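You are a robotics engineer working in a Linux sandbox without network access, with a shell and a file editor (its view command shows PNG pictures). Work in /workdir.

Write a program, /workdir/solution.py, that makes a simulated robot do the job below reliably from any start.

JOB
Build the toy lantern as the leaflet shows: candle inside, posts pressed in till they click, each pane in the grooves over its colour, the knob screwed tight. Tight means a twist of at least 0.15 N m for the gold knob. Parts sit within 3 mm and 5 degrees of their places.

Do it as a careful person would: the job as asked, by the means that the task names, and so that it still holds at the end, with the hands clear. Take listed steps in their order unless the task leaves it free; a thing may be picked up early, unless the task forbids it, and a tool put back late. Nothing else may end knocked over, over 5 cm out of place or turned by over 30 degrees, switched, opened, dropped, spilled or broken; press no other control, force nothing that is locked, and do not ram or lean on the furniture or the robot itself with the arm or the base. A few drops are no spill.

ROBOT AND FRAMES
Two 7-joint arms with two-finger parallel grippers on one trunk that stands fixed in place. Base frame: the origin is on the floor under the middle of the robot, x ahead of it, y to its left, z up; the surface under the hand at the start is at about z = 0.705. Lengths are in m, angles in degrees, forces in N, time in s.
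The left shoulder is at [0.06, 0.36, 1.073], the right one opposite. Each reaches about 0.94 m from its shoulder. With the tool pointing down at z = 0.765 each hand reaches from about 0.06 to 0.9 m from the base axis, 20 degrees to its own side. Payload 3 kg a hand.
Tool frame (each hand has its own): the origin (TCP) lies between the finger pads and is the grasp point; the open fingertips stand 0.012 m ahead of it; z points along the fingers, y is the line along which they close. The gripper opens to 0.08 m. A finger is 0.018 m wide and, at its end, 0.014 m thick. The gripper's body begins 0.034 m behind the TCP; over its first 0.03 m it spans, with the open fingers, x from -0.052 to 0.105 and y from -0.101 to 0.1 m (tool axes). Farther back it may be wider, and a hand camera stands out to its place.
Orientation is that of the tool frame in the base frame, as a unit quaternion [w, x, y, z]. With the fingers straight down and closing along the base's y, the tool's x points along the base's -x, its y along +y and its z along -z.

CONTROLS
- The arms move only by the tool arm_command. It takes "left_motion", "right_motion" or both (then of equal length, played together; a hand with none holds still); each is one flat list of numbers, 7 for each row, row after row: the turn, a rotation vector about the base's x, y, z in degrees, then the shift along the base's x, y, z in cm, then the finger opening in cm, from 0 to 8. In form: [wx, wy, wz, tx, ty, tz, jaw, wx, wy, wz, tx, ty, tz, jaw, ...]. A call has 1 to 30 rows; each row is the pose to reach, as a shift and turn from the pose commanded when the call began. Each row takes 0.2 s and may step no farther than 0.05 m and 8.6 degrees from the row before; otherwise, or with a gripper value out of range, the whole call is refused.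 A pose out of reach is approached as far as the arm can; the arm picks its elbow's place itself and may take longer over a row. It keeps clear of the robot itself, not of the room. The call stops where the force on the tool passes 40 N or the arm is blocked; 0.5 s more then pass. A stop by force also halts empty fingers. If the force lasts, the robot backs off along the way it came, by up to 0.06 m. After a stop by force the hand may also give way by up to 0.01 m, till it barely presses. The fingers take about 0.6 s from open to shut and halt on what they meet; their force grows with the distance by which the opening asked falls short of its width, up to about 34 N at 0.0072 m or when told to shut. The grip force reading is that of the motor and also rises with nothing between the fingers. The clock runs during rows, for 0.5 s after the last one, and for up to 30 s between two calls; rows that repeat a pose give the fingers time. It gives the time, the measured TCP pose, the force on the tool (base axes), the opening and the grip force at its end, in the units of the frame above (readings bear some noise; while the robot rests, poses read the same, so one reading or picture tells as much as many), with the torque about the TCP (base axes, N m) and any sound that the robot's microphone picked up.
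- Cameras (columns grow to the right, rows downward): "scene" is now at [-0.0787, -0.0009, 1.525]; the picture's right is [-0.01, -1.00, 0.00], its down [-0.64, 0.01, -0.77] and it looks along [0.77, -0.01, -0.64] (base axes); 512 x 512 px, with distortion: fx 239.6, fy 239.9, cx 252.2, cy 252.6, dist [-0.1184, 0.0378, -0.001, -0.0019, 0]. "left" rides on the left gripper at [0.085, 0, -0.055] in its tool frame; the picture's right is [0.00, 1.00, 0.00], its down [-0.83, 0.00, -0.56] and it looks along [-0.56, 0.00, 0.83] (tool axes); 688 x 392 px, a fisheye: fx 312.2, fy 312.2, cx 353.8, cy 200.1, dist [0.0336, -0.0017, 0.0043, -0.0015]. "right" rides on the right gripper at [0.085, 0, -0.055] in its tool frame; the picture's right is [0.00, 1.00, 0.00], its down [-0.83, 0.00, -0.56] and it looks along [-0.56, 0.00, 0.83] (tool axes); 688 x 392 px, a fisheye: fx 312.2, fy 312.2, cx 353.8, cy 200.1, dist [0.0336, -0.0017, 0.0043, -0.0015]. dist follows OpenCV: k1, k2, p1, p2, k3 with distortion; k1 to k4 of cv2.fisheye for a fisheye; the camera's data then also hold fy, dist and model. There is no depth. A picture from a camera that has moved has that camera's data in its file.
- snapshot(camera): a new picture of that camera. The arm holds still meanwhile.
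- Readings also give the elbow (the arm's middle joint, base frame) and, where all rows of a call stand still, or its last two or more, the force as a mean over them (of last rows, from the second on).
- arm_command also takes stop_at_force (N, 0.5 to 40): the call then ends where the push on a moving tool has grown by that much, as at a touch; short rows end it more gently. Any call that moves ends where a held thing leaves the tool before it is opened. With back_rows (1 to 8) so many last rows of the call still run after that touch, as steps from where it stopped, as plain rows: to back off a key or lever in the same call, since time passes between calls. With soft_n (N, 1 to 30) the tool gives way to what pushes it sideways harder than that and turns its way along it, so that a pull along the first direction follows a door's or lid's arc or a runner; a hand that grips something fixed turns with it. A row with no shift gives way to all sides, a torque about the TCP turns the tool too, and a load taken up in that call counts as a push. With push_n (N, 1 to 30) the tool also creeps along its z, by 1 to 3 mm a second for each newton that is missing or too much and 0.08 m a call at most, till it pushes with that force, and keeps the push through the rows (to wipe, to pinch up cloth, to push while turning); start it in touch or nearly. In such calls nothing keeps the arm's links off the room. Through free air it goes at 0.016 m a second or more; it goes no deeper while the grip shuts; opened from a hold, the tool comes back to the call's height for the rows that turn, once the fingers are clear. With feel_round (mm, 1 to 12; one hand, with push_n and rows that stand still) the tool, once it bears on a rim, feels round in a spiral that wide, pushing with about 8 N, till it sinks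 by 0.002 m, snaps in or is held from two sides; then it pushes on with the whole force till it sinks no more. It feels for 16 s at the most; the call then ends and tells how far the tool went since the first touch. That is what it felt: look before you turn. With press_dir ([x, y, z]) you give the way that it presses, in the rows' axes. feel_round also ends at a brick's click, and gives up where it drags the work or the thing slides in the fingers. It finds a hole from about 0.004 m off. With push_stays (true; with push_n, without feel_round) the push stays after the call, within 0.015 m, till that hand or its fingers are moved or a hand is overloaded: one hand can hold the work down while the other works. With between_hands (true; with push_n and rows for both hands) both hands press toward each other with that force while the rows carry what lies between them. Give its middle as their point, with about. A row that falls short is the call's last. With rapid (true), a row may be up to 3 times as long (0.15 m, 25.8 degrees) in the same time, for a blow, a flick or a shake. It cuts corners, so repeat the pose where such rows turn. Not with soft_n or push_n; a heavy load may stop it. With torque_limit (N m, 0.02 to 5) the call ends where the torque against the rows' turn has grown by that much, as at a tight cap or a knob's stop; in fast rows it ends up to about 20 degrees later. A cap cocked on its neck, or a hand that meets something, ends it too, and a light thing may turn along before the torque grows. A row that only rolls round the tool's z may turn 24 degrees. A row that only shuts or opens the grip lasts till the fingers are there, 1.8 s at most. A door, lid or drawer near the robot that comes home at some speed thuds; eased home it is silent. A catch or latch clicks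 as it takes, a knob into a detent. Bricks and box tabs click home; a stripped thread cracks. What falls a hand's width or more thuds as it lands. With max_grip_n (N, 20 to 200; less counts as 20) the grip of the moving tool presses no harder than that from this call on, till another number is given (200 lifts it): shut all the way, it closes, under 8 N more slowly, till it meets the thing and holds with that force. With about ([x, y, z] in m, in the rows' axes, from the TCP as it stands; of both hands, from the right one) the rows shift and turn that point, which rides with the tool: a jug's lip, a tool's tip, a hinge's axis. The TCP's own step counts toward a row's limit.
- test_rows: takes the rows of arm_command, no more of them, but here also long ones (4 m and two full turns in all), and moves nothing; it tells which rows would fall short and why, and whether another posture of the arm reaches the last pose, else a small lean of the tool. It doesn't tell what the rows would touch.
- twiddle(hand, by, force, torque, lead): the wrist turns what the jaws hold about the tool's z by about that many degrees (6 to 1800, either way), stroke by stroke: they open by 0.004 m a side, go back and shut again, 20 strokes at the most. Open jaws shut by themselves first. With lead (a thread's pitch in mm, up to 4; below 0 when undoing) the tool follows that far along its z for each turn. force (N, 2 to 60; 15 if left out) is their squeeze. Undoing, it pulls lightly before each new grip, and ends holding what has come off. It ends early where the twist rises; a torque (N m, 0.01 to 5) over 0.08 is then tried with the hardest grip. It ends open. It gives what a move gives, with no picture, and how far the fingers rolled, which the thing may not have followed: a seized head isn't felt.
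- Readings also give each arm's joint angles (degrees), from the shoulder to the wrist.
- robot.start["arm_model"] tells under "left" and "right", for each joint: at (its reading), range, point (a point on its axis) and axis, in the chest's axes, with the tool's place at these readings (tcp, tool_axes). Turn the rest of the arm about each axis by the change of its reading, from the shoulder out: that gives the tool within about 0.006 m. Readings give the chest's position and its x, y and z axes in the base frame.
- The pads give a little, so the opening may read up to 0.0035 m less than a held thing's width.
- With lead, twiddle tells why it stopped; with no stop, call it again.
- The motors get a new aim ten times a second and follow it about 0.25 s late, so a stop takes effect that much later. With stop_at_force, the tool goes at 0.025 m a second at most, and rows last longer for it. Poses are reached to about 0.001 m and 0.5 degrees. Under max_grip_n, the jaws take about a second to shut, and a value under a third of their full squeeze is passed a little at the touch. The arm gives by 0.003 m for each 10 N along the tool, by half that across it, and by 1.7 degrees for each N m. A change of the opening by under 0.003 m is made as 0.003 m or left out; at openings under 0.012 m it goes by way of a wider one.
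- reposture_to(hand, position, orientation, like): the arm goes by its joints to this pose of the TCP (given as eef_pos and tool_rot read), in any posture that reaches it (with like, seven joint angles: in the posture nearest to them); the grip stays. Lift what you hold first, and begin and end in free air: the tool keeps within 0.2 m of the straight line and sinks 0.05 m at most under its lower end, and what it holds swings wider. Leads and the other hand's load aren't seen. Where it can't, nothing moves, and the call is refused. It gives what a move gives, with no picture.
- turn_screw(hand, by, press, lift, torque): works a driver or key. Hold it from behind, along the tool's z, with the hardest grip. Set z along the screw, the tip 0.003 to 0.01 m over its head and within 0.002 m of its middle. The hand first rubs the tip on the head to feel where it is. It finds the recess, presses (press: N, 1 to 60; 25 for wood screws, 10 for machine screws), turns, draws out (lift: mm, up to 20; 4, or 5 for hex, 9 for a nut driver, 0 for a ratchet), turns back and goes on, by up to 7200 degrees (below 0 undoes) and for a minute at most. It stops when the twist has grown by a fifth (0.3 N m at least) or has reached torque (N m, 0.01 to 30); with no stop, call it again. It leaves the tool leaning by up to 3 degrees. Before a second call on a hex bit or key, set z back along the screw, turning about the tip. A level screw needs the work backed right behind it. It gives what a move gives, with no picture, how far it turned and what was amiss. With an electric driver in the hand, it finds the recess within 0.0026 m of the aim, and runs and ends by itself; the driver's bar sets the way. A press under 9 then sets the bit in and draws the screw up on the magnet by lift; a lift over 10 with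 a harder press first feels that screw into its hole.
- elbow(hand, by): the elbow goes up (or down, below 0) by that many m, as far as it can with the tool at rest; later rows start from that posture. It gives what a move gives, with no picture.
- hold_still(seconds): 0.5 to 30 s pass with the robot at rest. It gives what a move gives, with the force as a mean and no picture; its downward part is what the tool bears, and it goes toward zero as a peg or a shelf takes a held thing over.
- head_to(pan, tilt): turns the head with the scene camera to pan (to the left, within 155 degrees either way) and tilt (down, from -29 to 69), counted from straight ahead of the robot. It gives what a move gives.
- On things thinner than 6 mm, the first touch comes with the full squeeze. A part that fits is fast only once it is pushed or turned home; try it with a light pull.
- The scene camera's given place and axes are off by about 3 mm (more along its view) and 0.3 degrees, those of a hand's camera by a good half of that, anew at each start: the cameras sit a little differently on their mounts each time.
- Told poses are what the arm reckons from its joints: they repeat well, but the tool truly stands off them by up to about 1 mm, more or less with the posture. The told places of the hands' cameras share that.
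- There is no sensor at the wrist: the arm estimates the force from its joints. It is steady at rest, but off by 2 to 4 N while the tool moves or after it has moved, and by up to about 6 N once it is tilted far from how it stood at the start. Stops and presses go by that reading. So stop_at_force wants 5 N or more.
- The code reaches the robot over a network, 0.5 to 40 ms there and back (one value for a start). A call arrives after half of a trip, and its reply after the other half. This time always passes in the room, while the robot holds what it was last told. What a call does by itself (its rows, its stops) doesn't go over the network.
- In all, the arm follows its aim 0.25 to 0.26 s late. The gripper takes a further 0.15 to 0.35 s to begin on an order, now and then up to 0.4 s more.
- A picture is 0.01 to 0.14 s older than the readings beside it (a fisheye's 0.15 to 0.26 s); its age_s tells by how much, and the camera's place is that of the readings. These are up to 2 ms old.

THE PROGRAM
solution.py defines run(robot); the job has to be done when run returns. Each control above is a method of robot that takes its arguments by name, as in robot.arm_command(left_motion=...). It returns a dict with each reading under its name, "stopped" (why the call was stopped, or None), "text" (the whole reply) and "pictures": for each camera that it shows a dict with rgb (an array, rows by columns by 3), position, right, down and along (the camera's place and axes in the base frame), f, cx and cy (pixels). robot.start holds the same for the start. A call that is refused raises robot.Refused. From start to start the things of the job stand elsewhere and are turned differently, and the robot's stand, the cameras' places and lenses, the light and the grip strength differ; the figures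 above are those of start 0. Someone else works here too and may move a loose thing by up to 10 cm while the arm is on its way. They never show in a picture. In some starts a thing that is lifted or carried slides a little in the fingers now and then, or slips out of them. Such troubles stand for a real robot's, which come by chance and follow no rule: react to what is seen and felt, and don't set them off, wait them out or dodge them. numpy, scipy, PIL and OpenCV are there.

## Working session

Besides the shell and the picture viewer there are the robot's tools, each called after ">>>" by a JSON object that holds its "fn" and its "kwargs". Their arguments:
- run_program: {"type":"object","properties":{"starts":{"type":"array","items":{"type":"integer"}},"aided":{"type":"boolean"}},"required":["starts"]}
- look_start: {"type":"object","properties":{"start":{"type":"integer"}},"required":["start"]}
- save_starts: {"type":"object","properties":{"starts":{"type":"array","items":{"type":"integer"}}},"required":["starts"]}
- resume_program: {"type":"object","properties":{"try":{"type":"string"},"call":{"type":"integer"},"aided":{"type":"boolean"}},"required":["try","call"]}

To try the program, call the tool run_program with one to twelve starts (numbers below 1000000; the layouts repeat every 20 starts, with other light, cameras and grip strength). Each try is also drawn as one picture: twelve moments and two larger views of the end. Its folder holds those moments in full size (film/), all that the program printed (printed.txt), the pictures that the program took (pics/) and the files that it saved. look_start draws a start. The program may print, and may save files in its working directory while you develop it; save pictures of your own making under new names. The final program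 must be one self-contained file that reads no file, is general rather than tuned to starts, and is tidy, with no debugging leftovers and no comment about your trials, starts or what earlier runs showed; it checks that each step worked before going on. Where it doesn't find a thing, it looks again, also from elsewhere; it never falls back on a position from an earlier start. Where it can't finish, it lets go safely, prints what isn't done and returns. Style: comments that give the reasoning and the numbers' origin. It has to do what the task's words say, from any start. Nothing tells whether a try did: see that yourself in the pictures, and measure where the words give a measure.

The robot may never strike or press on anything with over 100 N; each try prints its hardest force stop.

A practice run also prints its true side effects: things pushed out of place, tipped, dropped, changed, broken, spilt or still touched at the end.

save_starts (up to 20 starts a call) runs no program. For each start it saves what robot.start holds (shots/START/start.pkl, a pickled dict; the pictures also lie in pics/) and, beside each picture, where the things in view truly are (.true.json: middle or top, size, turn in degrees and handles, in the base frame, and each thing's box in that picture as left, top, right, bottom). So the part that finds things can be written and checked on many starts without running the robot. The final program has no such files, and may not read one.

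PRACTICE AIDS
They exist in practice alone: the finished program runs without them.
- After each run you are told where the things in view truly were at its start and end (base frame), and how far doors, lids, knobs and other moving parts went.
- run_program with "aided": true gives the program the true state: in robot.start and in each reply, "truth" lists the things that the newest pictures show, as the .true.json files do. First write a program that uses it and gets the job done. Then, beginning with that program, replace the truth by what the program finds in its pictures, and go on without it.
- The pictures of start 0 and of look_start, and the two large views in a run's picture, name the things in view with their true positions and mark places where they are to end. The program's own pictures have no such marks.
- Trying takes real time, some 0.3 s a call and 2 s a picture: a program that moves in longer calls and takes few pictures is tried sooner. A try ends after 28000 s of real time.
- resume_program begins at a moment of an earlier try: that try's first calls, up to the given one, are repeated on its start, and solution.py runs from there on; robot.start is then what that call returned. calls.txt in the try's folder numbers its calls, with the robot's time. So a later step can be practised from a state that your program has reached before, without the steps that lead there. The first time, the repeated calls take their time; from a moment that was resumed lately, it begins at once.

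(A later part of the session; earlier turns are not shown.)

>>> {"fn": "run_program", "kwargs": {"starts": [44,45,46,47,48,49,56,63], "aided": true}}

```text
start 44: the program ran to its end; ended at 235 s after 130 calls; force stops 0; side effects: none; picture: runs/020_start44/film.png
truly, at the start (base frame, m): lantern base middle [0.661, -0.03, 0.72], turned 102.0 degrees; toy candle middle [0.582, 0.346, 0.734], turned -83.0 degrees; red picture pane middle [0.682, -0.26, 0.759], turned -90.0 degrees; yellow picture pane middle [0.622, -0.26, 0.759], turned -90.0 degrees; yellow picture pane middle [0.502, -0.26, 0.759], turned -90.0 degrees; red picture pane middle [0.562, -0.26, 0.759], turned -90.0 degrees; square lantern roof middle [0.534, -0.402, 0.758], turned -90.0 degrees; green lantern bead middle [0.507, 0.451, 0.713], turned 124.0 degrees; round lantern roof middle [0.676, -0.373, 0.724], turned -42.0 degrees; lantern post middle [0.665, 0.315, 0.774], turned -88.0 degrees; lantern post middle [0.667, 0.255, 0.774], turned -88.0 degrees; lantern post middle [0.669, 0.195, 0.774], turned -88.0 degrees; lantern post middle [0.671, 0.135, 0.774], turned -88.0 degrees; gold knob middle [0.462, 0.0, 0.716], turned 81.0 degrees; tray of lantern panes middle [0.59, -0.34, 0.716], turned -90.0 degrees; tray of lantern posts middle [0.608, 0.223, 0.715], turned -88.0 degrees
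truly, at the end (base frame, m): lantern base middle [0.661, -0.03, 0.72], turned 102.0 degrees; toy candle middle [0.582, 0.346, 0.734], turned -83.0 degrees; red picture pane middle [0.682, -0.26, 0.759], turned -90.0 degrees; yellow picture pane middle [0.622, -0.26, 0.759], turned -90.0 degrees; yellow picture pane middle [0.502, -0.26, 0.759], turned -90.0 degrees; red picture pane middle [0.562, -0.26, 0.759], turned -90.0 degrees; square lantern roof middle [0.534, -0.402, 0.758], turned -90.0 degrees; green lantern bead middle [0.507, 0.451, 0.713], turned 124.0 degrees; round lantern roof middle [0.676, -0.373, 0.724], turned -42.0 degrees; lantern post middle [0.665, 0.315, 0.774], turned -88.0 degrees; lantern post middle [0.667, 0.255, 0.774], turned -88.0 degrees; lantern post middle [0.669, 0.195, 0.774], turned -88.0 degrees; lantern post middle [0.671, 0.135, 0.774], turned -88.0 degrees; gold knob middle [0.462, 0.0, 0.716], turned 81.0 degrees; tray of lantern panes middle [0.59, -0.34, 0.716], turned -90.0 degrees; tray of lantern posts middle [0.608, 0.223, 0.715], turned -88.0 degrees
truly, parts that move: top grey drawer slides from 0 (shut) to 296 (open) mm: 0 at the start, 0 to 0 on the way, 0 at the end; left birch drawer slides from 0 (shut) to 304 (open) mm: 0 at the start, 0 to 0 on the way, 0 at the end
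Not finished: no candle could be found and picked up. Not built in: candle, post, post, post, post, red pane, red pane, yellow pane, yellow pane, square roof, bead, round roof, knob.

start 45: the program ran to its end; ended at 483 s after 312 calls; force stops 0; side effects: lantern knob is still touched; picture: runs/020_start45/film.png
truly, at the start (base frame, m): lantern base middle [0.568, -0.129, 0.72], turned -128.0 degrees; toy candle middle [0.39, 0.248, 0.729], turned -144.0 degrees; red picture pane middle [0.632, -0.31, 0.759], turned -90.0 degrees; yellow picture pane middle [0.572, -0.31, 0.759], turned -90.0 degrees; yellow picture pane middle [0.452, -0.31, 0.759], turned -90.0 degrees; red picture pane middle [0.512, -0.31, 0.759], turned -90.0 degrees; square lantern roof middle [0.484, -0.452, 0.758], turned -90.0 degrees; green lantern bead middle [0.434, -0.062, 0.713], turned 51.0 degrees; round lantern roof middle [0.605, -0.415, 0.724], turned 98.0 degrees; lantern post middle [0.615, 0.261, 0.774], turned -91.0 degrees; lantern post middle [0.613, 0.201, 0.774], turned -91.0 degrees; lantern post middle [0.612, 0.141, 0.774], turned -91.0 degrees; lantern post middle [0.61, 0.081, 0.774], turned -91.0 degrees; gold knob middle [0.386, 0.133, 0.716], turned -147.0 degrees; tray of lantern panes middle [0.54, -0.39, 0.716], turned -90.0 degrees; tray of lantern posts middle [0.552, 0.172, 0.715], turned -91.0 degrees
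truly, at the end (base frame, m): lantern base middle [0.567, -0.127, 0.72], turned -127.0 degrees; red picture pane middle [0.6, -0.152, 0.778], turned -127.0 degrees; yellow picture pane middle [0.592, -0.094, 0.778], turned 143.0 degrees; yellow picture pane middle [0.541, -0.161, 0.778], turned 143.0 degrees; red picture pane middle [0.533, -0.102, 0.778], turned -127.0 degrees; square lantern roof middle [0.445, 0.421, 0.962], turned -74.0 degrees; round lantern roof middle [0.451, 0.421, 0.984], turned 9.0 degrees; lantern post middle [0.508, -0.136, 0.777], turned -127.0 degrees; lantern post middle [0.558, -0.068, 0.777], turned -36.0 degrees; lantern post middle [0.625, -0.119, 0.777], turned -37.0 degrees; lantern post middle [0.575, -0.186, 0.777], turned -37.0 degrees; gold knob middle [0.459, 0.421, 1.016], turned -147.0 degrees; tray of lantern panes middle [0.541, -0.39, 0.716], turned -90.0 degrees; tray of lantern posts middle [0.552, 0.172, 0.715], turned -91.0 degrees; blue cylinder block middle [0.758, -0.393, 0.724], turned -73.0 degrees; green hexagon block middle [0.758, -0.499, 0.724], turned -39.0 degrees
truly, parts that move: left birch drawer slides from 0 (shut) to 304 (open) mm: 0 at the start, 0 to 0 on the way, 0 at the end; top grey drawer slides from 0 (shut) to 296 (open) mm: 0 at the start, 0 to 0 on the way, 0 at the end; middle birch drawer slides from 0 (shut) to 304 (open) mm: 0 at the start, 0 to 0 on the way, 0 at the end
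Not finished: the lantern's base is not to be seen. Not built in: knob.

start 46: the program ran to its end; ended at 223 s after 145 calls; force stops 0; side effects: lantern post2 is still touched; picture: runs/020_start46/film.png
truly, at the start (base frame, m): lantern base middle [0.638, 0.016, 0.72], turned 67.0 degrees; toy candle middle [0.482, 0.009, 0.729], turned -101.0 degrees; red picture pane middle [0.682, -0.16, 0.759], turned -90.0 degrees; yellow picture pane middle [0.622, -0.16, 0.759], turned -90.0 degrees; yellow picture pane middle [0.502, -0.16, 0.759], turned -90.0 degrees; red picture pane middle [0.562, -0.16, 0.759], turned -90.0 degrees; square lantern roof middle [0.534, -0.302, 0.758], turned -90.0 degrees; green lantern bead middle [0.475, 0.549, 0.713], turned 64.0 degrees; round lantern roof middle [0.67, -0.295, 0.724], turned -90.0 degrees; lantern post middle [0.657, 0.421, 0.774], turned -92.0 degrees; lantern post middle [0.656, 0.361, 0.774], turned -92.0 degrees; lantern post middle [0.654, 0.301, 0.774], turned -92.0 degrees; lantern post middle [0.652, 0.241, 0.774], turned -92.0 degrees; gold knob middle [0.596, 0.398, 0.721], turned -124.0 degrees; tray of lantern panes middle [0.59, -0.24, 0.716], turned -90.0 degrees; tray of lantern posts middle [0.595, 0.333, 0.715], turned -92.0 degrees
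truly, at the end (base frame, m): lantern base middle [0.47, 0.379, 0.903], turned 90.0 degrees; toy candle middle [0.479, 0.379, 0.935], turned -72.0 degrees; red picture pane middle [0.682, -0.16, 0.759], turned -90.0 degrees; yellow picture pane middle [0.622, -0.16, 0.759], turned -90.0 degrees; yellow picture pane middle [0.502, -0.16, 0.759], turned -90.0 degrees; red picture pane middle [0.562, -0.16, 0.759], turned -90.0 degrees; square lantern roof middle [0.534, -0.302, 0.758], turned -90.0 degrees; green lantern bead middle [0.475, 0.549, 0.713], turned 64.0 degrees; round lantern roof middle [0.67, -0.295, 0.724], turned -90.0 degrees; lantern post middle [0.678, 0.42, 0.774], turned -101.0 degrees; lantern post middle [0.445, 0.421, 0.97], turned 0.0 degrees; lantern post middle [0.526, 0.421, 0.947], turned 180.0 degrees; lantern post middle [0.526, 0.337, 0.946], turned 0.0 degrees; gold knob middle [0.613, 0.407, 0.721], turned -132.0 degrees; tray of lantern posts middle [0.602, 0.343, 0.715], turned -101.0 degrees; tray of lantern panes middle [0.59, -0.24, 0.716], turned -90.0 degrees
truly, parts that move: left birch drawer slides from 0 (shut) to 304 (open) mm: 0 at the start, 0 to 0 on the way, 0 at the end
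Not finished: the lantern's base is not to be seen. Not built in: post, post, red pane, red pane, yellow pane, yellow pane, square roof, bead, round roof, knob.

start 47: the program ran to its end; ended at 626 s after 427 calls; force stops 0; side effects: none; picture: runs/020_start47/film.png
truly, at the start (base frame, m): lantern base middle [0.524, -0.076, 0.72], turned -127.0 degrees; toy candle middle [0.438, 0.221, 0.734], turned 108.0 degrees; red picture pane middle [0.582, -0.31, 0.759], turned -90.0 degrees; yellow picture pane middle [0.522, -0.31, 0.759], turned -90.0 degrees; yellow picture pane middle [0.402, -0.31, 0.759], turned -90.0 degrees; red picture pane middle [0.462, -0.31, 0.759], turned -90.0 degrees; square lantern roof middle [0.434, -0.452, 0.758], turned -90.0 degrees; green lantern bead middle [0.389, 0.152, 0.718], turned 95.0 degrees; round lantern roof middle [0.355, -0.2, 0.719], turned -165.0 degrees; lantern post middle [0.555, 0.28, 0.774], turned -90.0 degrees; lantern post middle [0.555, 0.22, 0.774], turned -90.0 degrees; lantern post middle [0.555, 0.16, 0.774], turned -90.0 degrees; lantern post middle [0.555, 0.1, 0.774], turned -90.0 degrees; gold knob middle [0.371, -0.012, 0.716], turned -50.0 degrees; lantern leaflet middle [0.787, 0.079, 0.838], turned -79.0 degrees; tray of lantern panes middle [0.49, -0.39, 0.716], turned -90.0 degrees
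truly, at the end (base frame, m): lantern base middle [0.527, -0.076, 0.72], turned -130.0 degrees; red picture pane middle [0.494, -0.049, 0.778], turned -130.0 degrees; yellow picture pane middle [0.5, -0.108, 0.778], turned 140.0 degrees; red picture pane middle [0.558, -0.103, 0.778], turned -130.0 degrees; square lantern roof middle [0.526, -0.076, 0.878], turned -40.0 degrees; round lantern roof middle [0.526, -0.076, 0.901], turned 168.0 degrees; lantern post middle [0.467, -0.081, 0.777], turned -130.0 degrees; lantern post middle [0.522, -0.017, 0.777], turned -41.0 degrees; lantern post middle [0.586, -0.071, 0.777], turned -40.0 degrees; lantern post middle [0.531, -0.135, 0.777], turned -40.0 degrees; gold knob middle [0.526, -0.076, 0.926], turned 4.0 degrees; tray of lantern panes middle [0.491, -0.39, 0.716], turned -90.0 degrees; blue cylinder block middle [0.708, -0.393, 0.724], turned -73.0 degrees; tray of lantern posts middle [0.496, 0.19, 0.715], turned -90.0 degrees; green hexagon block middle [0.708, -0.499, 0.724], turned -39.0 degrees; yellow triangle block middle [0.735, -0.443, 0.724], turned -56.0 degrees
truly, parts that move: shape sorter lid turns from 0 (shut) to 115 (open) degrees: -0 at the start, -0 to -0 on the way, -0 at the end; left birch drawer slides from 0 (shut) to 304 (open) mm: 0 at the start, 0 to 0 on the way, 0 at the end; top grey drawer slides from 0 (shut) to 296 (open) mm: 0 at the start, 0 to 0 on the way, 0 at the end; middle birch drawer slides from 0 (shut) to 304 (open) mm: 0 at the start, 0 to 0 on the way, 0 at the end
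The lantern is built and its knob is tight.

start 48: the program ran to its end; ended at 570 s after 371 calls; force stops 0; side effects: none; picture: runs/020_start48/film.png
truly, at the start (base frame, m): lantern base middle [0.603, -0.046, 0.72], turned 29.0 degrees; toy candle middle [0.513, 0.317, 0.734], turned 29.0 degrees; red picture pane middle [0.632, -0.26, 0.759], turned -90.0 degrees; yellow picture pane middle [0.572, -0.26, 0.759], turned -90.0 degrees; yellow picture pane middle [0.452, -0.26, 0.759], turned -90.0 degrees; red picture pane middle [0.512, -0.26, 0.759], turned -90.0 degrees; square lantern roof middle [0.484, -0.402, 0.758], turned -90.0 degrees; green lantern bead middle [0.451, -0.047, 0.713], turned -166.0 degrees; round lantern roof middle [0.62, -0.395, 0.724], turned -90.0 degrees; lantern post middle [0.605, 0.33, 0.774], turned -90.0 degrees; lantern post middle [0.605, 0.27, 0.774], turned -90.0 degrees; lantern post middle [0.605, 0.21, 0.774], turned -90.0 degrees; lantern post middle [0.605, 0.15, 0.774], turned -90.0 degrees; gold knob middle [0.55, 0.42, 0.716], turned 53.0 degrees; tray of lantern panes middle [0.54, -0.34, 0.716], turned -90.0 degrees; tray of lantern posts middle [0.545, 0.24, 0.715], turned -90.0 degrees
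truly, at the end (base frame, m): lantern base middle [0.604, -0.046, 0.72], turned 28.0 degrees; red picture pane middle [0.584, -0.01, 0.778], turned -152.0 degrees; yellow picture pane middle [0.568, -0.066, 0.778], turned 119.0 degrees; red picture pane middle [0.625, -0.083, 0.778], turned -152.0 degrees; square lantern roof middle [0.604, -0.047, 0.878], turned -62.0 degrees; round lantern roof middle [0.604, -0.047, 0.901], turned -83.0 degrees; lantern post middle [0.547, -0.029, 0.777], turned -151.0 degrees; lantern post middle [0.621, 0.011, 0.777], turned -62.0 degrees; lantern post middle [0.661, -0.063, 0.777], turned -62.0 degrees; lantern post middle [0.587, -0.103, 0.777], turned -62.0 degrees; gold knob middle [0.604, -0.047, 0.926], turned 163.0 degrees; tray of lantern panes middle [0.542, -0.34, 0.716], turned -90.0 degrees; tray of lantern posts middle [0.545, 0.24, 0.715], turned -90.0 degrees; green hexagon block middle [0.758, -0.449, 0.724], turned -39.0 degrees; blue cylinder block middle [0.758, -0.343, 0.724], turned -73.0 degrees; glockenspiel mallet middle [0.662, -0.62, 0.713], turned -90.0 degrees
truly, parts that move: top grey drawer slides from 0 (shut) to 296 (open) mm: 0 at the start, 0 to 0 on the way, 0 at the end; left birch drawer slides from 0 (shut) to 304 (open) mm: 0 at the start, 0 to 0 on the way, 0 at the end; middle birch drawer slides from 0 (shut) to 304 (open) mm: 0 at the start, 0 to 0 on the way, 0 at the end
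The lantern is built and its knob is tight.

start 49: the program ran to its end; ended at 601 s after 398 calls; force stops 0; side effects: none; picture: runs/020_start49/film.png
truly, at the start (base frame, m): lantern base middle [0.49, 0.024, 0.72], turned 158.0 degrees; toy candle middle [0.366, 0.077, 0.729], turned -43.0 degrees; red picture pane middle [0.581, -0.201, 0.759], turned -91.0 degrees; yellow picture pane middle [0.521, -0.2, 0.759], turned -91.0 degrees; yellow picture pane middle [0.401, -0.198, 0.759], turned -91.0 degrees; red picture pane middle [0.461, -0.199, 0.759], turned -91.0 degrees; square lantern roof middle [0.432, -0.341, 0.758], turned -91.0 degrees; green lantern bead middle [0.344, 0.188, 0.713], turned -86.0 degrees; round lantern roof middle [0.552, -0.388, 0.724], turned 0.0 degrees; lantern post middle [0.555, 0.38, 0.774], turned -90.0 degrees; lantern post middle [0.555, 0.32, 0.774], turned -90.0 degrees; lantern post middle [0.555, 0.26, 0.774], turned -90.0 degrees; lantern post middle [0.555, 0.2, 0.774], turned -90.0 degrees; gold knob middle [0.4, 0.261, 0.721], turned 132.0 degrees; tray of lantern posts middle [0.495, 0.29, 0.715], turned -90.0 degrees; lantern leaflet middle [0.762, 0.169, 0.838], turned -85.0 degrees
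truly, at the end (base frame, m): lantern base middle [0.49, 0.022, 0.72], turned 157.0 degrees; red picture pane middle [0.474, -0.016, 0.778], turned 157.0 degrees; yellow picture pane middle [0.452, 0.038, 0.778], turned -113.0 degrees; square lantern roof middle [0.49, 0.022, 0.878], turned -22.0 degrees; green lantern bead middle [0.491, 0.022, 0.879], turned -108.0 degrees; round lantern roof middle [0.491, 0.022, 0.901], turned 1.0 degrees; lantern post middle [0.468, 0.077, 0.777], turned -112.0 degrees; lantern post middle [0.545, 0.045, 0.777], turned -23.0 degrees; lantern post middle [0.513, -0.033, 0.777], turned -22.0 degrees; lantern post middle [0.435, 0.0, 0.777], turned -23.0 degrees; gold knob middle [0.49, 0.022, 0.926], turned 158.0 degrees; tray of lantern posts middle [0.495, 0.29, 0.715], turned -90.0 degrees; tray of lantern panes middle [0.49, -0.28, 0.716], turned -91.0 degrees; green hexagon block middle [0.708, -0.399, 0.724], turned -39.0 degrees; glockenspiel mallet middle [0.612, -0.57, 0.713], turned -90.0 degrees; blue cylinder block middle [0.708, -0.293, 0.724], turned -73.0 degrees
truly, parts that move: left birch drawer slides from 0 (shut) to 304 (open) mm: 0 at the start, 0 to 0 on the way, 0 at the end; top grey drawer slides from 0 (shut) to 296 (open) mm: 0 at the start, 0 to 0 on the way, 0 at the end; middle birch drawer slides from 0 (shut) to 304 (open) mm: 0 at the start, 0 to 0 on the way, 0 at the end
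The lantern is built and its knob is tight.

start 56: the program ran to its end; ended at 520 s after 323 calls; force stops 0; side effects: none; picture: runs/020_start56/film.png
truly, at the start (base frame, m): lantern base middle [0.489, 0.038, 0.72], turned 100.0 degrees; toy candle middle [0.427, 0.42, 0.734], turned -61.0 degrees; red picture pane middle [0.532, -0.16, 0.759], turned -90.0 degrees; yellow picture pane middle [0.472, -0.16, 0.759], turned -90.0 degrees; yellow picture pane middle [0.352, -0.16, 0.759], turned -90.0 degrees; red picture pane middle [0.412, -0.16, 0.759], turned -90.0 degrees; square lantern roof middle [0.384, -0.302, 0.758], turned -90.0 degrees; green lantern bead middle [0.328, 0.441, 0.718], turned 60.0 degrees; round lantern roof middle [0.503, -0.317, 0.724], turned 88.0 degrees; lantern post middle [0.505, 0.43, 0.774], turned -90.0 degrees; lantern post middle [0.505, 0.37, 0.774], turned -90.0 degrees; lantern post middle [0.505, 0.31, 0.774], turned -90.0 degrees; lantern post middle [0.505, 0.25, 0.774], turned -90.0 degrees; gold knob middle [0.339, 0.072, 0.716], turned -163.0 degrees; tray of lantern posts middle [0.445, 0.34, 0.715], turned -90.0 degrees; lantern leaflet middle [0.746, 0.261, 0.838], turned -95.0 degrees
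truly, at the end (base frame, m): lantern base middle [0.488, 0.038, 0.72], turned 101.0 degrees; yellow picture pane middle [0.496, -0.003, 0.778], turned -170.0 degrees; yellow picture pane middle [0.481, 0.079, 0.778], turned -169.0 degrees; red picture pane middle [0.447, 0.031, 0.778], turned -79.0 degrees; square lantern roof middle [0.488, 0.038, 0.878], turned -79.0 degrees; green lantern bead middle [0.329, 0.441, 0.718], turned 60.0 degrees; round lantern roof middle [0.504, -0.317, 0.724], turned 88.0 degrees; lantern post middle [0.522, 0.087, 0.777], turned -80.0 degrees; lantern post middle [0.537, 0.005, 0.777], turned 10.0 degrees; lantern post middle [0.455, -0.011, 0.777], turned 11.0 degrees; lantern post middle [0.439, 0.072, 0.777], turned 10.0 degrees; gold knob middle [0.339, 0.072, 0.716], turned -163.0 degrees; tray of lantern posts middle [0.445, 0.34, 0.715], turned -90.0 degrees; glockenspiel mallet middle [0.562, -0.52, 0.713], turned -90.0 degrees; green hexagon block middle [0.658, -0.349, 0.724], turned -39.0 degrees; tray of lantern panes middle [0.441, -0.24, 0.716], turned -90.0 degrees
truly, parts that move: shape sorter lid turns from 0 (shut) to 115 (open) degrees: -0 at the start, -0 to -0 on the way, -0 at the end; left birch drawer slides from 0 (shut) to 304 (open) mm: 0 at the start, 0 to 0 on the way, 0 at the end; top grey drawer slides from 0 (shut) to 296 (open) mm: 0 at the start, 0 to 0 on the way, 0 at the end; middle birch drawer slides from 0 (shut) to 304 (open) mm: 0 at the start, 0 to 0 on the way, 0 at the end; music box crank turns from 0 (shut) to 360 (open) degrees: -0 at the start, -0 to -0 on the way, -0 at the end
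Not finished: no bead could be found and picked up. Not built in: bead, round roof, knob.

start 63: the program ran to its end; ended at 496 s after 311 calls; force stops 0; side effects: lantern knob is still touched; picture: runs/020_start63/film.png
truly, at the start (base frame, m): lantern base middle [0.503, 0.067, 0.72], turned -175.0 degrees; toy candle middle [0.49, 0.554, 0.729], turned 132.0 degrees; red picture pane middle [0.532, -0.16, 0.759], turned -90.0 degrees; yellow picture pane middle [0.472, -0.16, 0.759], turned -90.0 degrees; yellow picture pane middle [0.352, -0.16, 0.759], turned -90.0 degrees; red picture pane middle [0.412, -0.16, 0.759], turned -90.0 degrees; square lantern roof middle [0.384, -0.302, 0.758], turned -90.0 degrees; green lantern bead middle [0.319, 0.538, 0.713], turned 21.0 degrees; round lantern roof middle [0.52, -0.295, 0.724], turned -90.0 degrees; lantern post middle [0.505, 0.43, 0.774], turned -90.0 degrees; lantern post middle [0.505, 0.37, 0.774], turned -90.0 degrees; lantern post middle [0.505, 0.31, 0.774], turned -90.0 degrees; lantern post middle [0.505, 0.25, 0.774], turned -90.0 degrees; gold knob middle [0.286, 0.226, 0.716], turned 52.0 degrees; tray of lantern posts middle [0.445, 0.34, 0.715], turned -90.0 degrees; blue cylinder block middle [0.658, -0.243, 0.724], turned -73.0 degrees
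truly, at the end (base frame, m): lantern base middle [0.503, 0.065, 0.72], turned -172.0 degrees; red picture pane middle [0.498, 0.107, 0.778], turned -172.0 degrees; yellow picture pane middle [0.545, 0.071, 0.778], turned -83.0 degrees; yellow picture pane middle [0.462, 0.06, 0.778], turned -82.0 degrees; red picture pane middle [0.509, 0.023, 0.778], turned -172.0 degrees; square lantern roof middle [0.444, -0.42, 0.964], turned 92.0 degrees; round lantern roof middle [0.45, -0.419, 0.986], turned 33.0 degrees; lantern post middle [0.456, 0.101, 0.777], turned -82.0 degrees; lantern post middle [0.539, 0.112, 0.777], turned 7.0 degrees; lantern post middle [0.55, 0.029, 0.777], turned 7.0 degrees; lantern post middle [0.467, 0.018, 0.777], turned 8.0 degrees; gold knob middle [0.459, -0.42, 1.018], turned 55.0 degrees; tray of lantern posts middle [0.445, 0.34, 0.715], turned -90.0 degrees; glockenspiel mallet middle [0.562, -0.52, 0.713], turned -90.0 degrees; green hexagon block middle [0.658, -0.349, 0.724], turned -39.0 degrees; tray of lantern panes middle [0.441, -0.24, 0.716], turned -90.0 degrees
truly, parts that move: shape sorter lid turns from 0 (shut) to 115 (open) degrees: -0 at the start, -0 to -0 on the way, -0 at the end; left birch drawer slides from 0 (shut) to 304 (open) mm: 0 at the start, 0 to 0 on the way, 0 at the end; top grey drawer slides from 0 (shut) to 296 (open) mm: 0 at the start, 0 to 0 on the way, 0 at the end; middle birch drawer slides from 0 (shut) to 304 (open) mm: 0 at the start, 0 to 0 on the way, 0 at the end
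Not finished: the lantern's base is not to be seen. Not built in: knob.
```

```bash
cd /workdir; for s in 45 63; do echo == $s; awk '/build_in knob/{f=1} f' runs/020_start$s/log.txt | grep -A16 "^> enter" | head -22 | cut -c1-230; done; echo == 46;  awk '/build_in post/{n++} n>=3' runs/020_start46/log.txt | grep -A42 "^> aim" | head -44 | cut -c1-230
```

```text
== 45
> enter left 
    c280 t417 l [567.8 -128.3 942.7 0.2 -0.2 36.8] F -0.6 -1.5 1.8 Tz 0.03 w 26.9   T[1, 0, 4] tilt 0
    c281 t418 l [567.0 -126.8 941.6 0.8 0.1 36.8] F 0.2 -1.0 0.9 Tz -0.11 w 26.9   T[0, 0, 5] tilt 1
    c282 t420 l [567.5 -127.6 938.0 0.5 -0.1 36.8] F 0.4 -0.4 1.3 Tz -0.05 w 26.9 row 5 (left hand): TOUCH  T[1, 0, 4] tilt 0
    c283 t437 l [566.6 -129.2 938.4 0.6 -0.3 36.4] F 1.3 3.6 7.8 Tz -0.07 w 26.9  ['the left tool went since the first touch: [-0.001, -0.0017, 0.0003]'] T[0, 0, 4] tilt 0
< enter False 
> aim left 
    c284 t438 l [565.9 -128.6 953.1 0.6 -0.0 37.3] F 1.0 -0.5 -1.6 Tz 0.07 w 26.9   T[1, 0, 4] tilt 1
   fit see_grip [75] [566.6 -128.4 939.0 0.2 0.0 37.3] d [0.1 0.0 -0.1 -0.0 0.0 -0.0] 0.69
   fit see_grip [75] [567.1 -128.0 938.3 -0.2 0.5 37.3] d [0.7 0.1 -0.8 -0.0 0.7 -0.0] 0.77
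   fit see_lantern [75] [565.9 -122.8 729.5 0.0 0.0 53.7] d [2.4 4.8 0.5 0.0 0.0 2.0] 0.43
> find_lantern
> survey 
    c286 t443 l [460.5 418.8 1020.2 -0.2 15.2 0.3] F -0.4 0.2 -0.9 Tz 0.08 w 26.9   T[0, 0, 4] tilt 14
    c287 t446 r [461.1 -118.7 1020.0 -0.2 15.1 -0.1] F -0.6 -0.6 0.2 Tz 0.07 w 79.7   
    c289 t448 r [660.8 -120.3 1019.9 -0.1 15.1 -0.1] F 0.2 -1.1 0.9 Tz -0.01 w 79.7   
    c291 t450 r [659.9 -420.3 1020.1 -0.1 14.9 -0.0] F 0.8 -1.1 1.5 Tz 0.05 w 79.7   
== 63
> enter right 
    c279 t424 r [503.1 65.5 941.3 -0.3 0.1 -175.0] F 0.2 -2.3 0.0 Tz 0.15 w 27.0   T[1, 0, 2] tilt 0
    c280 t426 r [503.1 65.3 936.8 -0.0 0.2 -175.0] F 0.3 -1.7 0.9 Tz 0.17 w 27.0 row 5 (right hand): TOUCH  T[1, 0, 3] tilt 0
    c281 t443 r [503.4 63.1 936.5 0.2 0.1 -173.7] F 0.4 2.5 7.5 Tz 0.06 w 27.0  ['the right tool went since the first touch: [0.0002, -0.0024, -0.0002]'] T[1, 0, 2] tilt 0
< enter False 
> aim right 
    c282 t444 r [502.8 63.4 952.7 -0.5 0.1 -176.1] F -1.3 -1.3 -2.5 Tz -0.1 w 27.0   T[0, 0, 3] tilt 0
   fit see_grip [75] [501.8 63.0 939.3 -0.4 -0.2 -176.2] d [0.2 -0.0 0.1 0.0 0.0 0.0] 0.81
   fit see_grip [75] [494.9 62.5 930.8 0.1 -8.1 -176.1] d [7.1 -0.0 -8.4 0.0 8.0 0.0] 0.76
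   fit see_lantern [75] [499.8 68.5 729.3 0.0 -0.1 6.0] d [-2.8 3.3 0.3 -0.0 -0.1 1.2] 0.44
> find_lantern
> survey 
    c284 t448 r [482.1 -167.8 989.2 -6.7 -0.7 95.8] F -0.6 -1.2 -1.2 Tz -0.04 w 27.0   T[1, 0, 2] tilt 7
    c285 t451 r [460.8 -420.7 1020.0 0.1 14.9 -0.2] F 0.2 -1.4 -2.4 Tz -0.05 w 27.0   T[0, 0, 2] tilt 15
    c286 t455 l [460.0 120.8 1020.0 0.0 15.1 -0.1] F -0.6 -0.8 0.8 Tz -0.07 w 79.4   
    c288 t457 l [659.3 120.0 1020.1 0.0 15.1 -0.1] F -1.9 -0.2 -0.5 Tz 0.17 w 79.4   
    c290 t460 l [660.4 419.8 1019.7 0.1 15.1 0.3] F -0.6 -0.6 -0.7 Tz 0.11 w 79.4   
== 46
> aim left 
    c109 t174 l [613.9 70.8 955.0 -0.2 -0.2 -23.3] F 0.0 -0.9 -1.4 Tz -0.12 w 17.5   T[0, 0, 52] tilt 0
   fit see_grip [38] [614.9 70.5 867.9 -0.2 -0.3 -23.2] d [0.1 -0.3 0.0 -0.2 0.0 0.1] 0.88
   fit see_grip [38] [615.0 70.4 855.3 -0.3 -0.3 -23.3] d [0.2 -0.4 -12.6 -0.2 0.0 -0.0] 0.95
   fit see_lantern [38] [638.6 15.3 728.6 0.0 0.0 66.8] d [0.7 -2.3 -0.4 0.0 0.0 0.1] 0.91
    c111 t176 l [616.4 70.2 838.0 0.3 0.4 -23.3] F -0.4 0.1 -0.3 Tz -0.24 w 17.5   T[0, 0, 52] tilt 0
   fit see_grip [39] [616.6 70.6 750.8 0.2 0.3 -23.2] d [0.2 -0.0 0.0 -0.0 0.1 0.0] 0.83
   fit see_grip [39] [616.5 70.6 738.1 0.2 0.4 -23.2] d [0.2 -0.1 -12.7 -0.1 0.1 -0.0] 0.94
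   fit see_lantern [39] [637.8 15.4 729.6 -0.0 -0.0 66.5] d [-0.2 0.8 0.6 -0.0 0.0 -0.2] 0.95
> enter left 
    c113 t177 l [615.1 71.0 831.6 -0.1 -0.1 -23.8] F -0.2 -0.8 -1.1 Tz 0.07 w 17.5   T[0, 0, 53] tilt 1
    c114 t178 l [615.7 71.1 831.2 -0.1 0.0 -23.8] F -0.9 -0.7 -1.1 Tz 0.18 w 17.5   T[0, 0, 52] tilt 0
    c115 t180 l [616.0 70.7 830.6 -0.0 -0.2 -23.8] F 0.3 -1.0 -0.2 Tz -0.09 w 17.5 row 3 (left hand): TOUCH  T[0, 0, 53] tilt 0
    c116 t182 l [615.4 72.2 829.5 -0.1 -0.3 -23.3] F -1.3 -0.7 -2.9 Tz -0.01 w 17.5 row 3 (left hand): it sank and bears again, or is held from two sides ['the left tool went since the first touch: [-0.0012, 0.0017, -0.001]', 'hea
< enter False 
> aim left 
    c117 t185 l [615.7 70.3 955.5 -0.3 0.1 -23.4] F -0.2 -0.2 -4.6 Tz -0.03 w 17.5   T[1, 1, 52] tilt 0
   fit see_grip [40] [616.3 69.9 868.0 -0.3 -0.0 -23.4] d [-0.1 0.3 0.0 0.1 -0.0 -0.1] 0.84
   fit see_grip [40] [615.4 70.3 855.2 0.0 0.7 -23.3] d [-1.1 0.4 -12.8 0.1 0.8 0.0] 0.98
   fit see_lantern [40] [634.0 26.8 728.8 0.0 0.0 65.6] d [9.0 8.0 -0.2 0.0 0.0 -0.9] 0.05
> find_lantern
> survey 
    c119 t188 l [460.4 418.9 1020.3 -0.2 14.7 -0.4] F -0.2 -0.4 -4.9 Tz 0.06 w 17.5   T[0, 0, 52] tilt 15
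    c120 t190 r [460.6 -119.9 1020.8 0.1 15.1 0.1] F -0.5 -0.5 0.6 Tz 0.14 w 80.0   
    c122 t193 r [660.3 -120.6 1019.5 0.1 15.1 0.1] F -0.4 -1.3 -1.2 Tz -0.02 w 80.0   
    c124 t195 r [660.9 -420.0 1020.5 0.1 15.1 0.1] F 0.3 -0.3 -0.6 Tz -0.1 w 80.0   
    c126 t197 r [460.6 -420.6 1019.7 0.1 15.1 0.1] F -1.4 -1.2 -1.2 Tz 0.04 w 80.0   
> find_lantern 
< find_lantern False [637.8 15.4 729.6 -0.0 -0.0 66.5]
> survey 
    c128 t202 r [410.8 39.7 1020.9 -0.2 14.9 -0.1] F -0.3 0.0 -0.9 Tz 0.08 w 80.0   
    c130 t204 r [611.3 39.7 1020.2 0.1 15.1 -0.1] F -0.6 -1.5 0.4 Tz -0.04 w 80.0   
    c132 t206 r [610.1 -260.5 1020.2 0.1 15.1 -0.1] F 0.6 -0.8 0.1 Tz 0.07 w 80.0   
    c134 t208 r [410.6 -260.1 1019.7 0.1 15.1 -0.1] F -0.7 -0.3 -0.4 Tz 0.05 w 80.0   
> find_lantern 
< find_lantern False [637.8 15.4 729.6 -0.0 -0.0 66.5]
> survey 
    c136 t211 r [521.5 -40.1 1021.1 -0.0 14.9 0.2] F -1.2 -1.0 -0.6 Tz 0.09 w 80.0   
    c138 t213 r [719.7 -40.3 1019.7 -0.0 14.9 0.2] F -0.8 -1.2 -0.3 Tz 0.03 w 80.0   
    c140 t216 r [721.0 -340.7 1019.9 -0.1 15.1 -0.1] F 1.3 -0.6 -1.2 Tz 0.05 w 80.0   
    c142 t218 r [520.3 -340.0 1020.3 -0.1 15.1 -0.1] F -0.7 0.1 -0.8 Tz 0.04 w 80.0   
> find_lantern 
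< find_lantern False [637.8 15.4 729.6 -0.0 -0.0 66.5]
    c144 t221 l [458.9 420.3 1019.4 0.1 15.3 0.1] F 0.3 -0.2 -3.1 Tz -0.01 w 17.5   T[0, 1, 52] tilt 16
```

```bash
cd /workdir && echo == 44; grep -v "^    c" runs/020_start44/log.txt | head -30 | cut -c1-420;  echo == 56; awk '/build_in bead/{f=1} f' runs/020_start56/log.txt | head -30 | cut -c1-250; grep -h "heard" runs/020*/log.txt | sed 's/.*\[/[/' | grep -o "heard.*" | sort | uniq -c;  grep -h -o "\['heard[^]]*\]" runs/020*/log.txt | sort | uniq -c
```

```text
== 44
> build
> begin
> find_lantern
> survey 
> find_lantern 
< find_lantern True [660.4 -29.7 728.6 0.0 0.0 -77.9]
   calibrated right [661.0 -30.7 729.3 -0.0 0.0 -78.0] 0.99 [-0.16 -0.69  1.98 -0.04  0.1   0.07]
   calibrated left [661.0 -29.6 728.8 0.0 0.0 -78.2] 0.99 [-0.14  1.87  0.97 -0.12  0.02  0.01]
> find_parts 
< find_parts  candle[581.7 346.7 710.4 0.0 0.0 0.0] post[664.1 315.5 726.1 0.0 0.0 0.7] post[668.7 195.9 726.0 0.0 0.0 2.7] post[670.8 136.1 726.0 0.0 0.0 2.2] post[666.4 255.7 726.0 0.0 0.0 2.3] red pane[681.2 -260.2 710.3 -0.0 0.7 90.4] red pane[559.2 -260.4 709.7 0.0 2.2 89.9] yellow pane[499.2 -260.6 710.1 0.0 2.1 89.8] yellow pane[623.0 -260.8 710.0 0.0 -0.3 90.1] square roof[534.0 -403.2 710.3 0.0 0.0 0.1] bead
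> build_in candle 
> fetch candle
> choose_grasp candle
> pick left candle 
   refine candle [15] [582.4 346.0 710.1 0.0 0.0 0.0] d [0.6 -0.7 -0.3 0.0 0.0 0.0] 0.27
< pick False 
> survey 
> find_lantern 
< find_lantern True [661.2 -30.6 729.1 0.0 0.0 -78.0]
> find_parts 
< find_parts  candle[582.1 346.5 710.1 0.0 0.0 0.0] post[664.2 315.5 726.0 0.0 0.0 90.2] post[669.0 195.1 726.1 0.0 0.0 2.4] post[670.7 135.2 726.0 0.0 0.0 1.2] post[666.7 255.2 726.0 0.0 0.0 3.8] yellow pane[499.7 -261.7 710.4 0.0 1.4 89.2] red pane[559.7 -260.5 710.2 0.0 1.6 89.6] yellow pane[621.9 -260.2 710.0 -0.0 0.0 91.5] red pane[681.1 -259.9 710.3 -0.0 0.6 90.6] square roof[534.0 -403.7 710.1 0.0 0.0 0.2] bea
> choose_grasp candle
> pick left candle 
   refine candle [24] [582.3 346.1 710.1 0.0 0.0 0.0] d [0.3 -0.5 0.0 0.0 0.0 0.0] 0.27
< pick False 
> survey 
> find_lantern 
< find_lantern True [661.5 -30.1 728.8 0.0 0.0 -78.1]
> find_parts 
< find_parts  candle[582.1 346.8 710.2 0.0 0.0 0.0] post[671.4 135.7 725.8 0.0 0.0 3.8] post[664.5 315.6 726.0 0.0 0.0 90.4] post[666.7 255.7 726.0 0.0 0.0 1.3] post[669.1 195.9 726.0 0.0 0.0 1.4] red pane[560.0 -260.6 710.0 -0.0 1.7 90.2] red pane[681.0 -259.2 710.0 -0.0 0.9 90.2] yellow pane[620.2 -260.3 710.0 -0.0 1.3 90.6] yellow pane[500.9 -259.9 710.1 -0.0 0.7 90.3] square roof[534.3 -403.2 710.5 0.0 0.0 -0.1] 
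== 56
> build_in bead 
> fetch bead
> choose_grasp bead
> pick left bead 
    c226 t343 r [459.9 -419.0 1020.3 -0.1 14.9 0.2] F -1.0 -0.3 -0.1 Tz -0.13 w 26.0   
    c227 t348 l [328.2 440.3 960.0 -30.1 0.1 -89.9] F 0.4 -0.2 1.4 Tz 0.22 w 45.0   
   refine bead [61] [327.8 440.3 705.0 0.0 0.0 0.0] d [0.0 0.0 -4.9 0.0 0.0 0.0] 0.00
< pick False 
> survey 
    c229 t352 l [460.8 418.7 1019.9 0.1 15.3 0.1] F -0.1 -0.4 1.3 Tz 0.05 w 45.0   
    c230 t355 r [460.3 -120.6 1019.9 0.2 14.9 0.0] F 0.3 -1.3 -1.1 Tz -0.05 w 80.0   
    c232 t357 r [660.6 -119.1 1019.8 0.0 15.1 0.0] F 0.3 -0.7 -0.4 Tz -0.22 w 80.0   
    c234 t360 r [659.6 -419.5 1020.0 0.1 15.1 0.1] F -1.0 -0.2 -0.5 Tz -0.17 w 80.0   
    c236 t362 r [460.6 -419.6 1020.7 -0.0 15.1 0.1] F -0.6 -1.4 -0.1 Tz -0.14 w 80.0   
    c238 t364 l [459.4 120.2 1020.1 0.1 14.7 0.0] F 1.6 0.4 0.1 Tz 0.09 w 80.0   
    c240 t366 l [660.9 120.1 1020.0 0.1 15.1 -0.2] F 0.4 -0.2 0.9 Tz 0.32 w 80.0   
    c242 t369 l [659.4 419.4 1019.9 -0.0 15.1 0.2] F 1.4 -0.2 1.9 Tz 0.04 w 80.0   
    c244 t371 l [460.4 419.3 1020.0 -0.0 15.1 0.2] F 0.9 0.2 2.2 Tz 0.21 w 80.0   
> find_lantern 
< find_lantern True [487.9 37.7 728.8 0.0 0.0 -79.5]
> find_parts 
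< find_parts  bead[327.2 440.2 710.0 0.0 0.0 0.0] round roof[503.0 -317.9 709.4 0.0 0.0 0.0] knob[337.9 70.6 705.1 0.0 0.0 0.0] trays 1
> choose_grasp bead
> pick left bead 
    c246 t383 l [328.3 439.6 960.3 -29.9 -0.1 -90.4] F 1.3 -0.4 0.7 Tz 0.21 w 45.0   
   refine bead [70] [327.2 440.2 705.0 0.0 0.0 0.0] d [0.0 0.0 -5.0 0.0 0.0 0.0] 0.00
< pick False 
> survey 
    c248 t387 l [459.5 419.5 1019.7 -0.3 15.1 0.2] F 0.8 0.2 0.7 Tz 0.1 w 45.0   
    c249 t390 r [499.9 -58.9 1020.1 -0.0 15.1 0.1] F -0.5 -1.6 -0.7 Tz -0.12 w 80.0   
     17 ['heard: snap']
```

```bash
cd /workdir && cat > dev/brief.py <<'E'
# one line per step: grip truth, fits, stops
import sys,re
for run in sys.argv[1:]:
    print('==',run)
    steps=open(f'/workdir/runs/{run}/log.txt').read().split('> build_in ')[1:]
    for s in steps:
        name=s.split('\n')[0].strip()
        T=re.findall(r'T\[(.*?)\] tilt (\d+)',s)
        seq=[]
        for t,k in T:
            v=[int(x) for x in t.split(',')]
            if not seq or max(abs(a-b) for a,b in zip(v,seq[-1][0]))>1 or abs(int(k)-seq[-1][1])>1: seq.append((v,int(k)))
        ev=[l[2:].strip() for l in s.split('\n') if l.startswith('<') and (' False' in l or 'let_go' in l or 'check' in l)]
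        if 'first touch' in s: ev.append('FEEL')
        if '> survey' in s: ev.append('SURVEY')
        if 'out of reach' in s: ev.append('REACH')
        ev+=re.findall(r"heard: [^']*",s)
        ref=re.findall(r'refine .* (\d\.\d\d)\n',s)
        print(f'{name:12s}',' '.join(ref),'|',' '.join(f'{v}{k}'.replace(' ','') for v,k in seq)[:110],'|',', '.join(ev)[:150])
E
python3 dev/brief.py 020_start4{5,6,7,8,9} 020_start56 020_start63
```

```text
== 020_start45
candle       0.99 0.99 | [1,0,0]0 | let_go 0.5
post         0.84 | [0,0,40]0 | let_go -0.5, heard: snap
post         0.88 | [-1,0,41]0 [1,0,41]0 | let_go 0.2, heard: snap
post         0.83 | [-1,0,40]0 | let_go -0.2, FEEL, heard: snap
post         0.98 | [1,-1,40]0 | let_go -0.0, heard: snap
red pane     0.97 0.94 | [-1,0,38]0 | let_go -0.3
red pane     0.96 0.93 | [0,0,38]0 | let_go -1.0
yellow pane  0.98 0.98 | [0,0,38]0 | let_go -0.2
yellow pane  0.96 0.93 | [-1,0,38]0 | let_go -4.2
square roof  0.93 0.94 | [0,0,20]0 | let_go 0.3
bead         0.94 0.93 | [0,0,8]0 | let_go -0.4
round roof   1.00 1.00 | [-1,0,18]0 | let_go 0.7
knob         1.00 0.79 | [1,0,3]0 [1,0,5]0 [0,0,4]14 | enter False, find_lantern False [568.1 -127.7 728.7 -0.0 0.0 51.8], find_lantern False [568.1 -127.7 728.7 -0.0 0.0 51.8], find_lantern False [568.1 -
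== 020_start46
candle       0.99 0.99 | [0,0,1]0 | let_go 0.4
post         0.88 | [-1,0,40]0 | let_go 0.4, heard: snap
post         0.67 | [-3,0,41]0 | let_go 0.1, heard: snap
post         0.34 0.79 | [0,0,53]0 [0,0,52]15 | pick False, enter False, find_lantern False [637.8 15.4 729.6 -0.0 -0.0 66.5], find_lantern False [637.8 15.4 729.6 -0.0 -0.0 66.5], find_lantern Fals
== 020_start47
candle       1.00 0.94 | [0,0,-1]0 | let_go -0.0
post         0.89 | [0,0,39]0 | let_go 0.3, heard: snap
post         0.90 | [0,0,40]0 | let_go 0.3, heard: snap
post         0.89 | [0,1,39]0 | let_go -0.2, heard: snap
post         0.99 | [-1,1,40]0 | let_go 0.9, FEEL, heard: snap
red pane     0.88 0.81 | [-2,0,39]0 | let_go -0.3
red pane     0.92 0.82 | [-1,0,38]0 | let_go -0.8
yellow pane  0.97 0.97 0.93 0.97 | [-1,0,39]0 [1,1,39]1 | let_go -0.9
yellow pane  1.00 0.99 | [0,-1,39]0 [0,1,39]1 | let_go -1.4, SURVEY
square roof  0.93 0.94 | [-1,1,21]0 | let_go 0.9
bead         0.90 0.87 | [-1,0,8]0 | let_go 0.4, FEEL
round roof   0.99 0.34 1.00 1.00 | [-3,0,19]0 [-1,1,19]0 | pick False, let_go 0.0, SURVEY
knob         0.93 0.76 | [0,0,3]0 [0,0,1]0 [2,0,-1]0 | let_go 1.4
== 020_start48
candle       0.97 0.93 | [0,0,1]0 | let_go -0.3
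post         0.86 | [0,0,39]0 | let_go 0.0, heard: snap
post         0.85 | [0,0,40]0 | let_go 0.3, heard: snap
post         0.83 | [0,0,40]0 | let_go -0.4, heard: snap
post         0.98 | [-1,0,40]0 | let_go 0.2, heard: snap
red pane     0.99 0.94 | [1,0,40]0 | let_go -0.5
red pane     0.96 0.99 | [1,0,39]0 | let_go 0.2
yellow pane  1.00 0.99 | [0,0,39]0 | let_go -0.4
yellow pane  0.99 0.99 | [0,0,40]0 | let_go 0.2
square roof  0.94 0.95 | [1,0,22]0 | let_go 0.3
bead         0.94 0.92 | [1,0,8]0 | let_go 0.1
round roof   1.00 1.00 | [0,0,18]0 | let_go 0.2
knob         0.83 0.66 | [0,0,2]0 [-2,0,1]0 [0,0,2]0 [-2,0,0]0 [0,0,-1]0 | let_go 1.9, FEEL
== 020_start49
candle       0.93 0.97 | [0,0,0]0 | let_go -0.4
post         0.91 | [2,0,40]0 | let_go -0.4, FEEL, heard: snap
post         0.90 | [2,0,40]0 | let_go 0.1, FEEL, heard: snap
post         0.81 | [3,-1,40]0 [2,1,41]0 | let_go 0.2, FEEL, heard: snap
post         0.98 | [0,0,40]0 | let_go 0.3, FEEL, heard: snap
red pane     0.96 0.87 | [-1,0,38]0 | let_go -0.5
red pane     1.00 1.00 | [-1,0,38]0 | let_go -0.5
yellow pane  1.00 0.99 | [-1,0,39]0 | let_go 0.3
yellow pane  0.99 0.98 | [0,0,38]0 | let_go -0.3
square roof  0.94 0.94 | [1,0,21]0 | let_go 0.6
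bead         0.81 0.90 | [0,1,9]0 | let_go -0.4
round roof   0.96 0.34 1.00 0.99 | [1,0,17]0 | pick False, let_go 0.5, SURVEY
knob         1.00 0.75 | [1,1,3]0 [1,-1,3]0 [2,1,3]0 [0,0,3]0 [2,1,3]0 [0,0,3]0 [2,0,3]0 [0,-1,3]0 [1,1,3]0 [-1,-1,2]0 [1,1,3]0 [1,-1,3 | let_go 1.3, FEEL
== 020_start56
candle       0.96 0.89 | [0,-1,0]0 | let_go 0.1
post         0.85 | [1,0,40]0 | let_go -0.2, heard: snap
post         0.89 | [0,0,40]1 | let_go 0.4, heard: snap
post         0.85 | [0,0,39]0 | let_go 0.4, heard: snap
post         0.99 | [0,0,40]0 [2,-1,40]0 | let_go 0.5, heard: snap
red pane     0.99 0.97 | [0,0,39]0 | let_go -0.7
red pane     0.70 0.74 | [0,0,39]0 | let_go -0.8
yellow pane  1.00 0.97 | [-1,0,39]0 | let_go 0.3
yellow pane  0.99 0.98 | [-1,0,38]0 | let_go -0.3
square roof  0.90 0.88 | [1,0,21]0 | let_go 0.6
bead         0.00 0.00 0.00 0.00 |  | pick False, pick False, pick False, pick False, SURVEY
== 020_start63
candle       1.00 0.98 | [0,0,0]0 | let_go -0.1
post         0.91 | [-2,1,40]0 [-2,-1,40]0 | let_go 0.2, heard: snap
post         0.89 | [-1,1,40]1 [-1,-1,40]0 | let_go 0.5, FEEL, heard: snap
post         0.87 | [-1,1,39]0 [-2,-1,39]0 | let_go 0.3, FEEL, heard: snap
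post         0.99 | [0,1,40]0 [0,-1,40]0 | let_go 0.2, FEEL, heard: snap
red pane     0.92 0.83 | [-1,1,39]0 | let_go -0.9
red pane     0.99 1.00 | [0,1,39]0 | let_go -0.1
yellow pane  0.99 0.96 | [0,0,38]0 | let_go -0.7
yellow pane  0.98 0.97 | [1,0,37]0 | let_go 0.2
square roof  0.93 0.94 | [1,0,19]0 | let_go 0.7
bead         1.00 0.96 | [-2,0,7]1 | let_go -0.4, REACH
round roof   1.00 1.00 | [0,0,18]0 | let_go 0.5
knob         0.94 0.88 | [1,0,3]0 [1,0,2]7 [0,0,2]15 | enter False, find_lantern False [502.8 65.5 728.2 0.0 -0.0 4.8], find_lantern False [502.8 65.5 728.2 0.0 -0.0 4.8], find_lantern False [502.8 65.5 72
```

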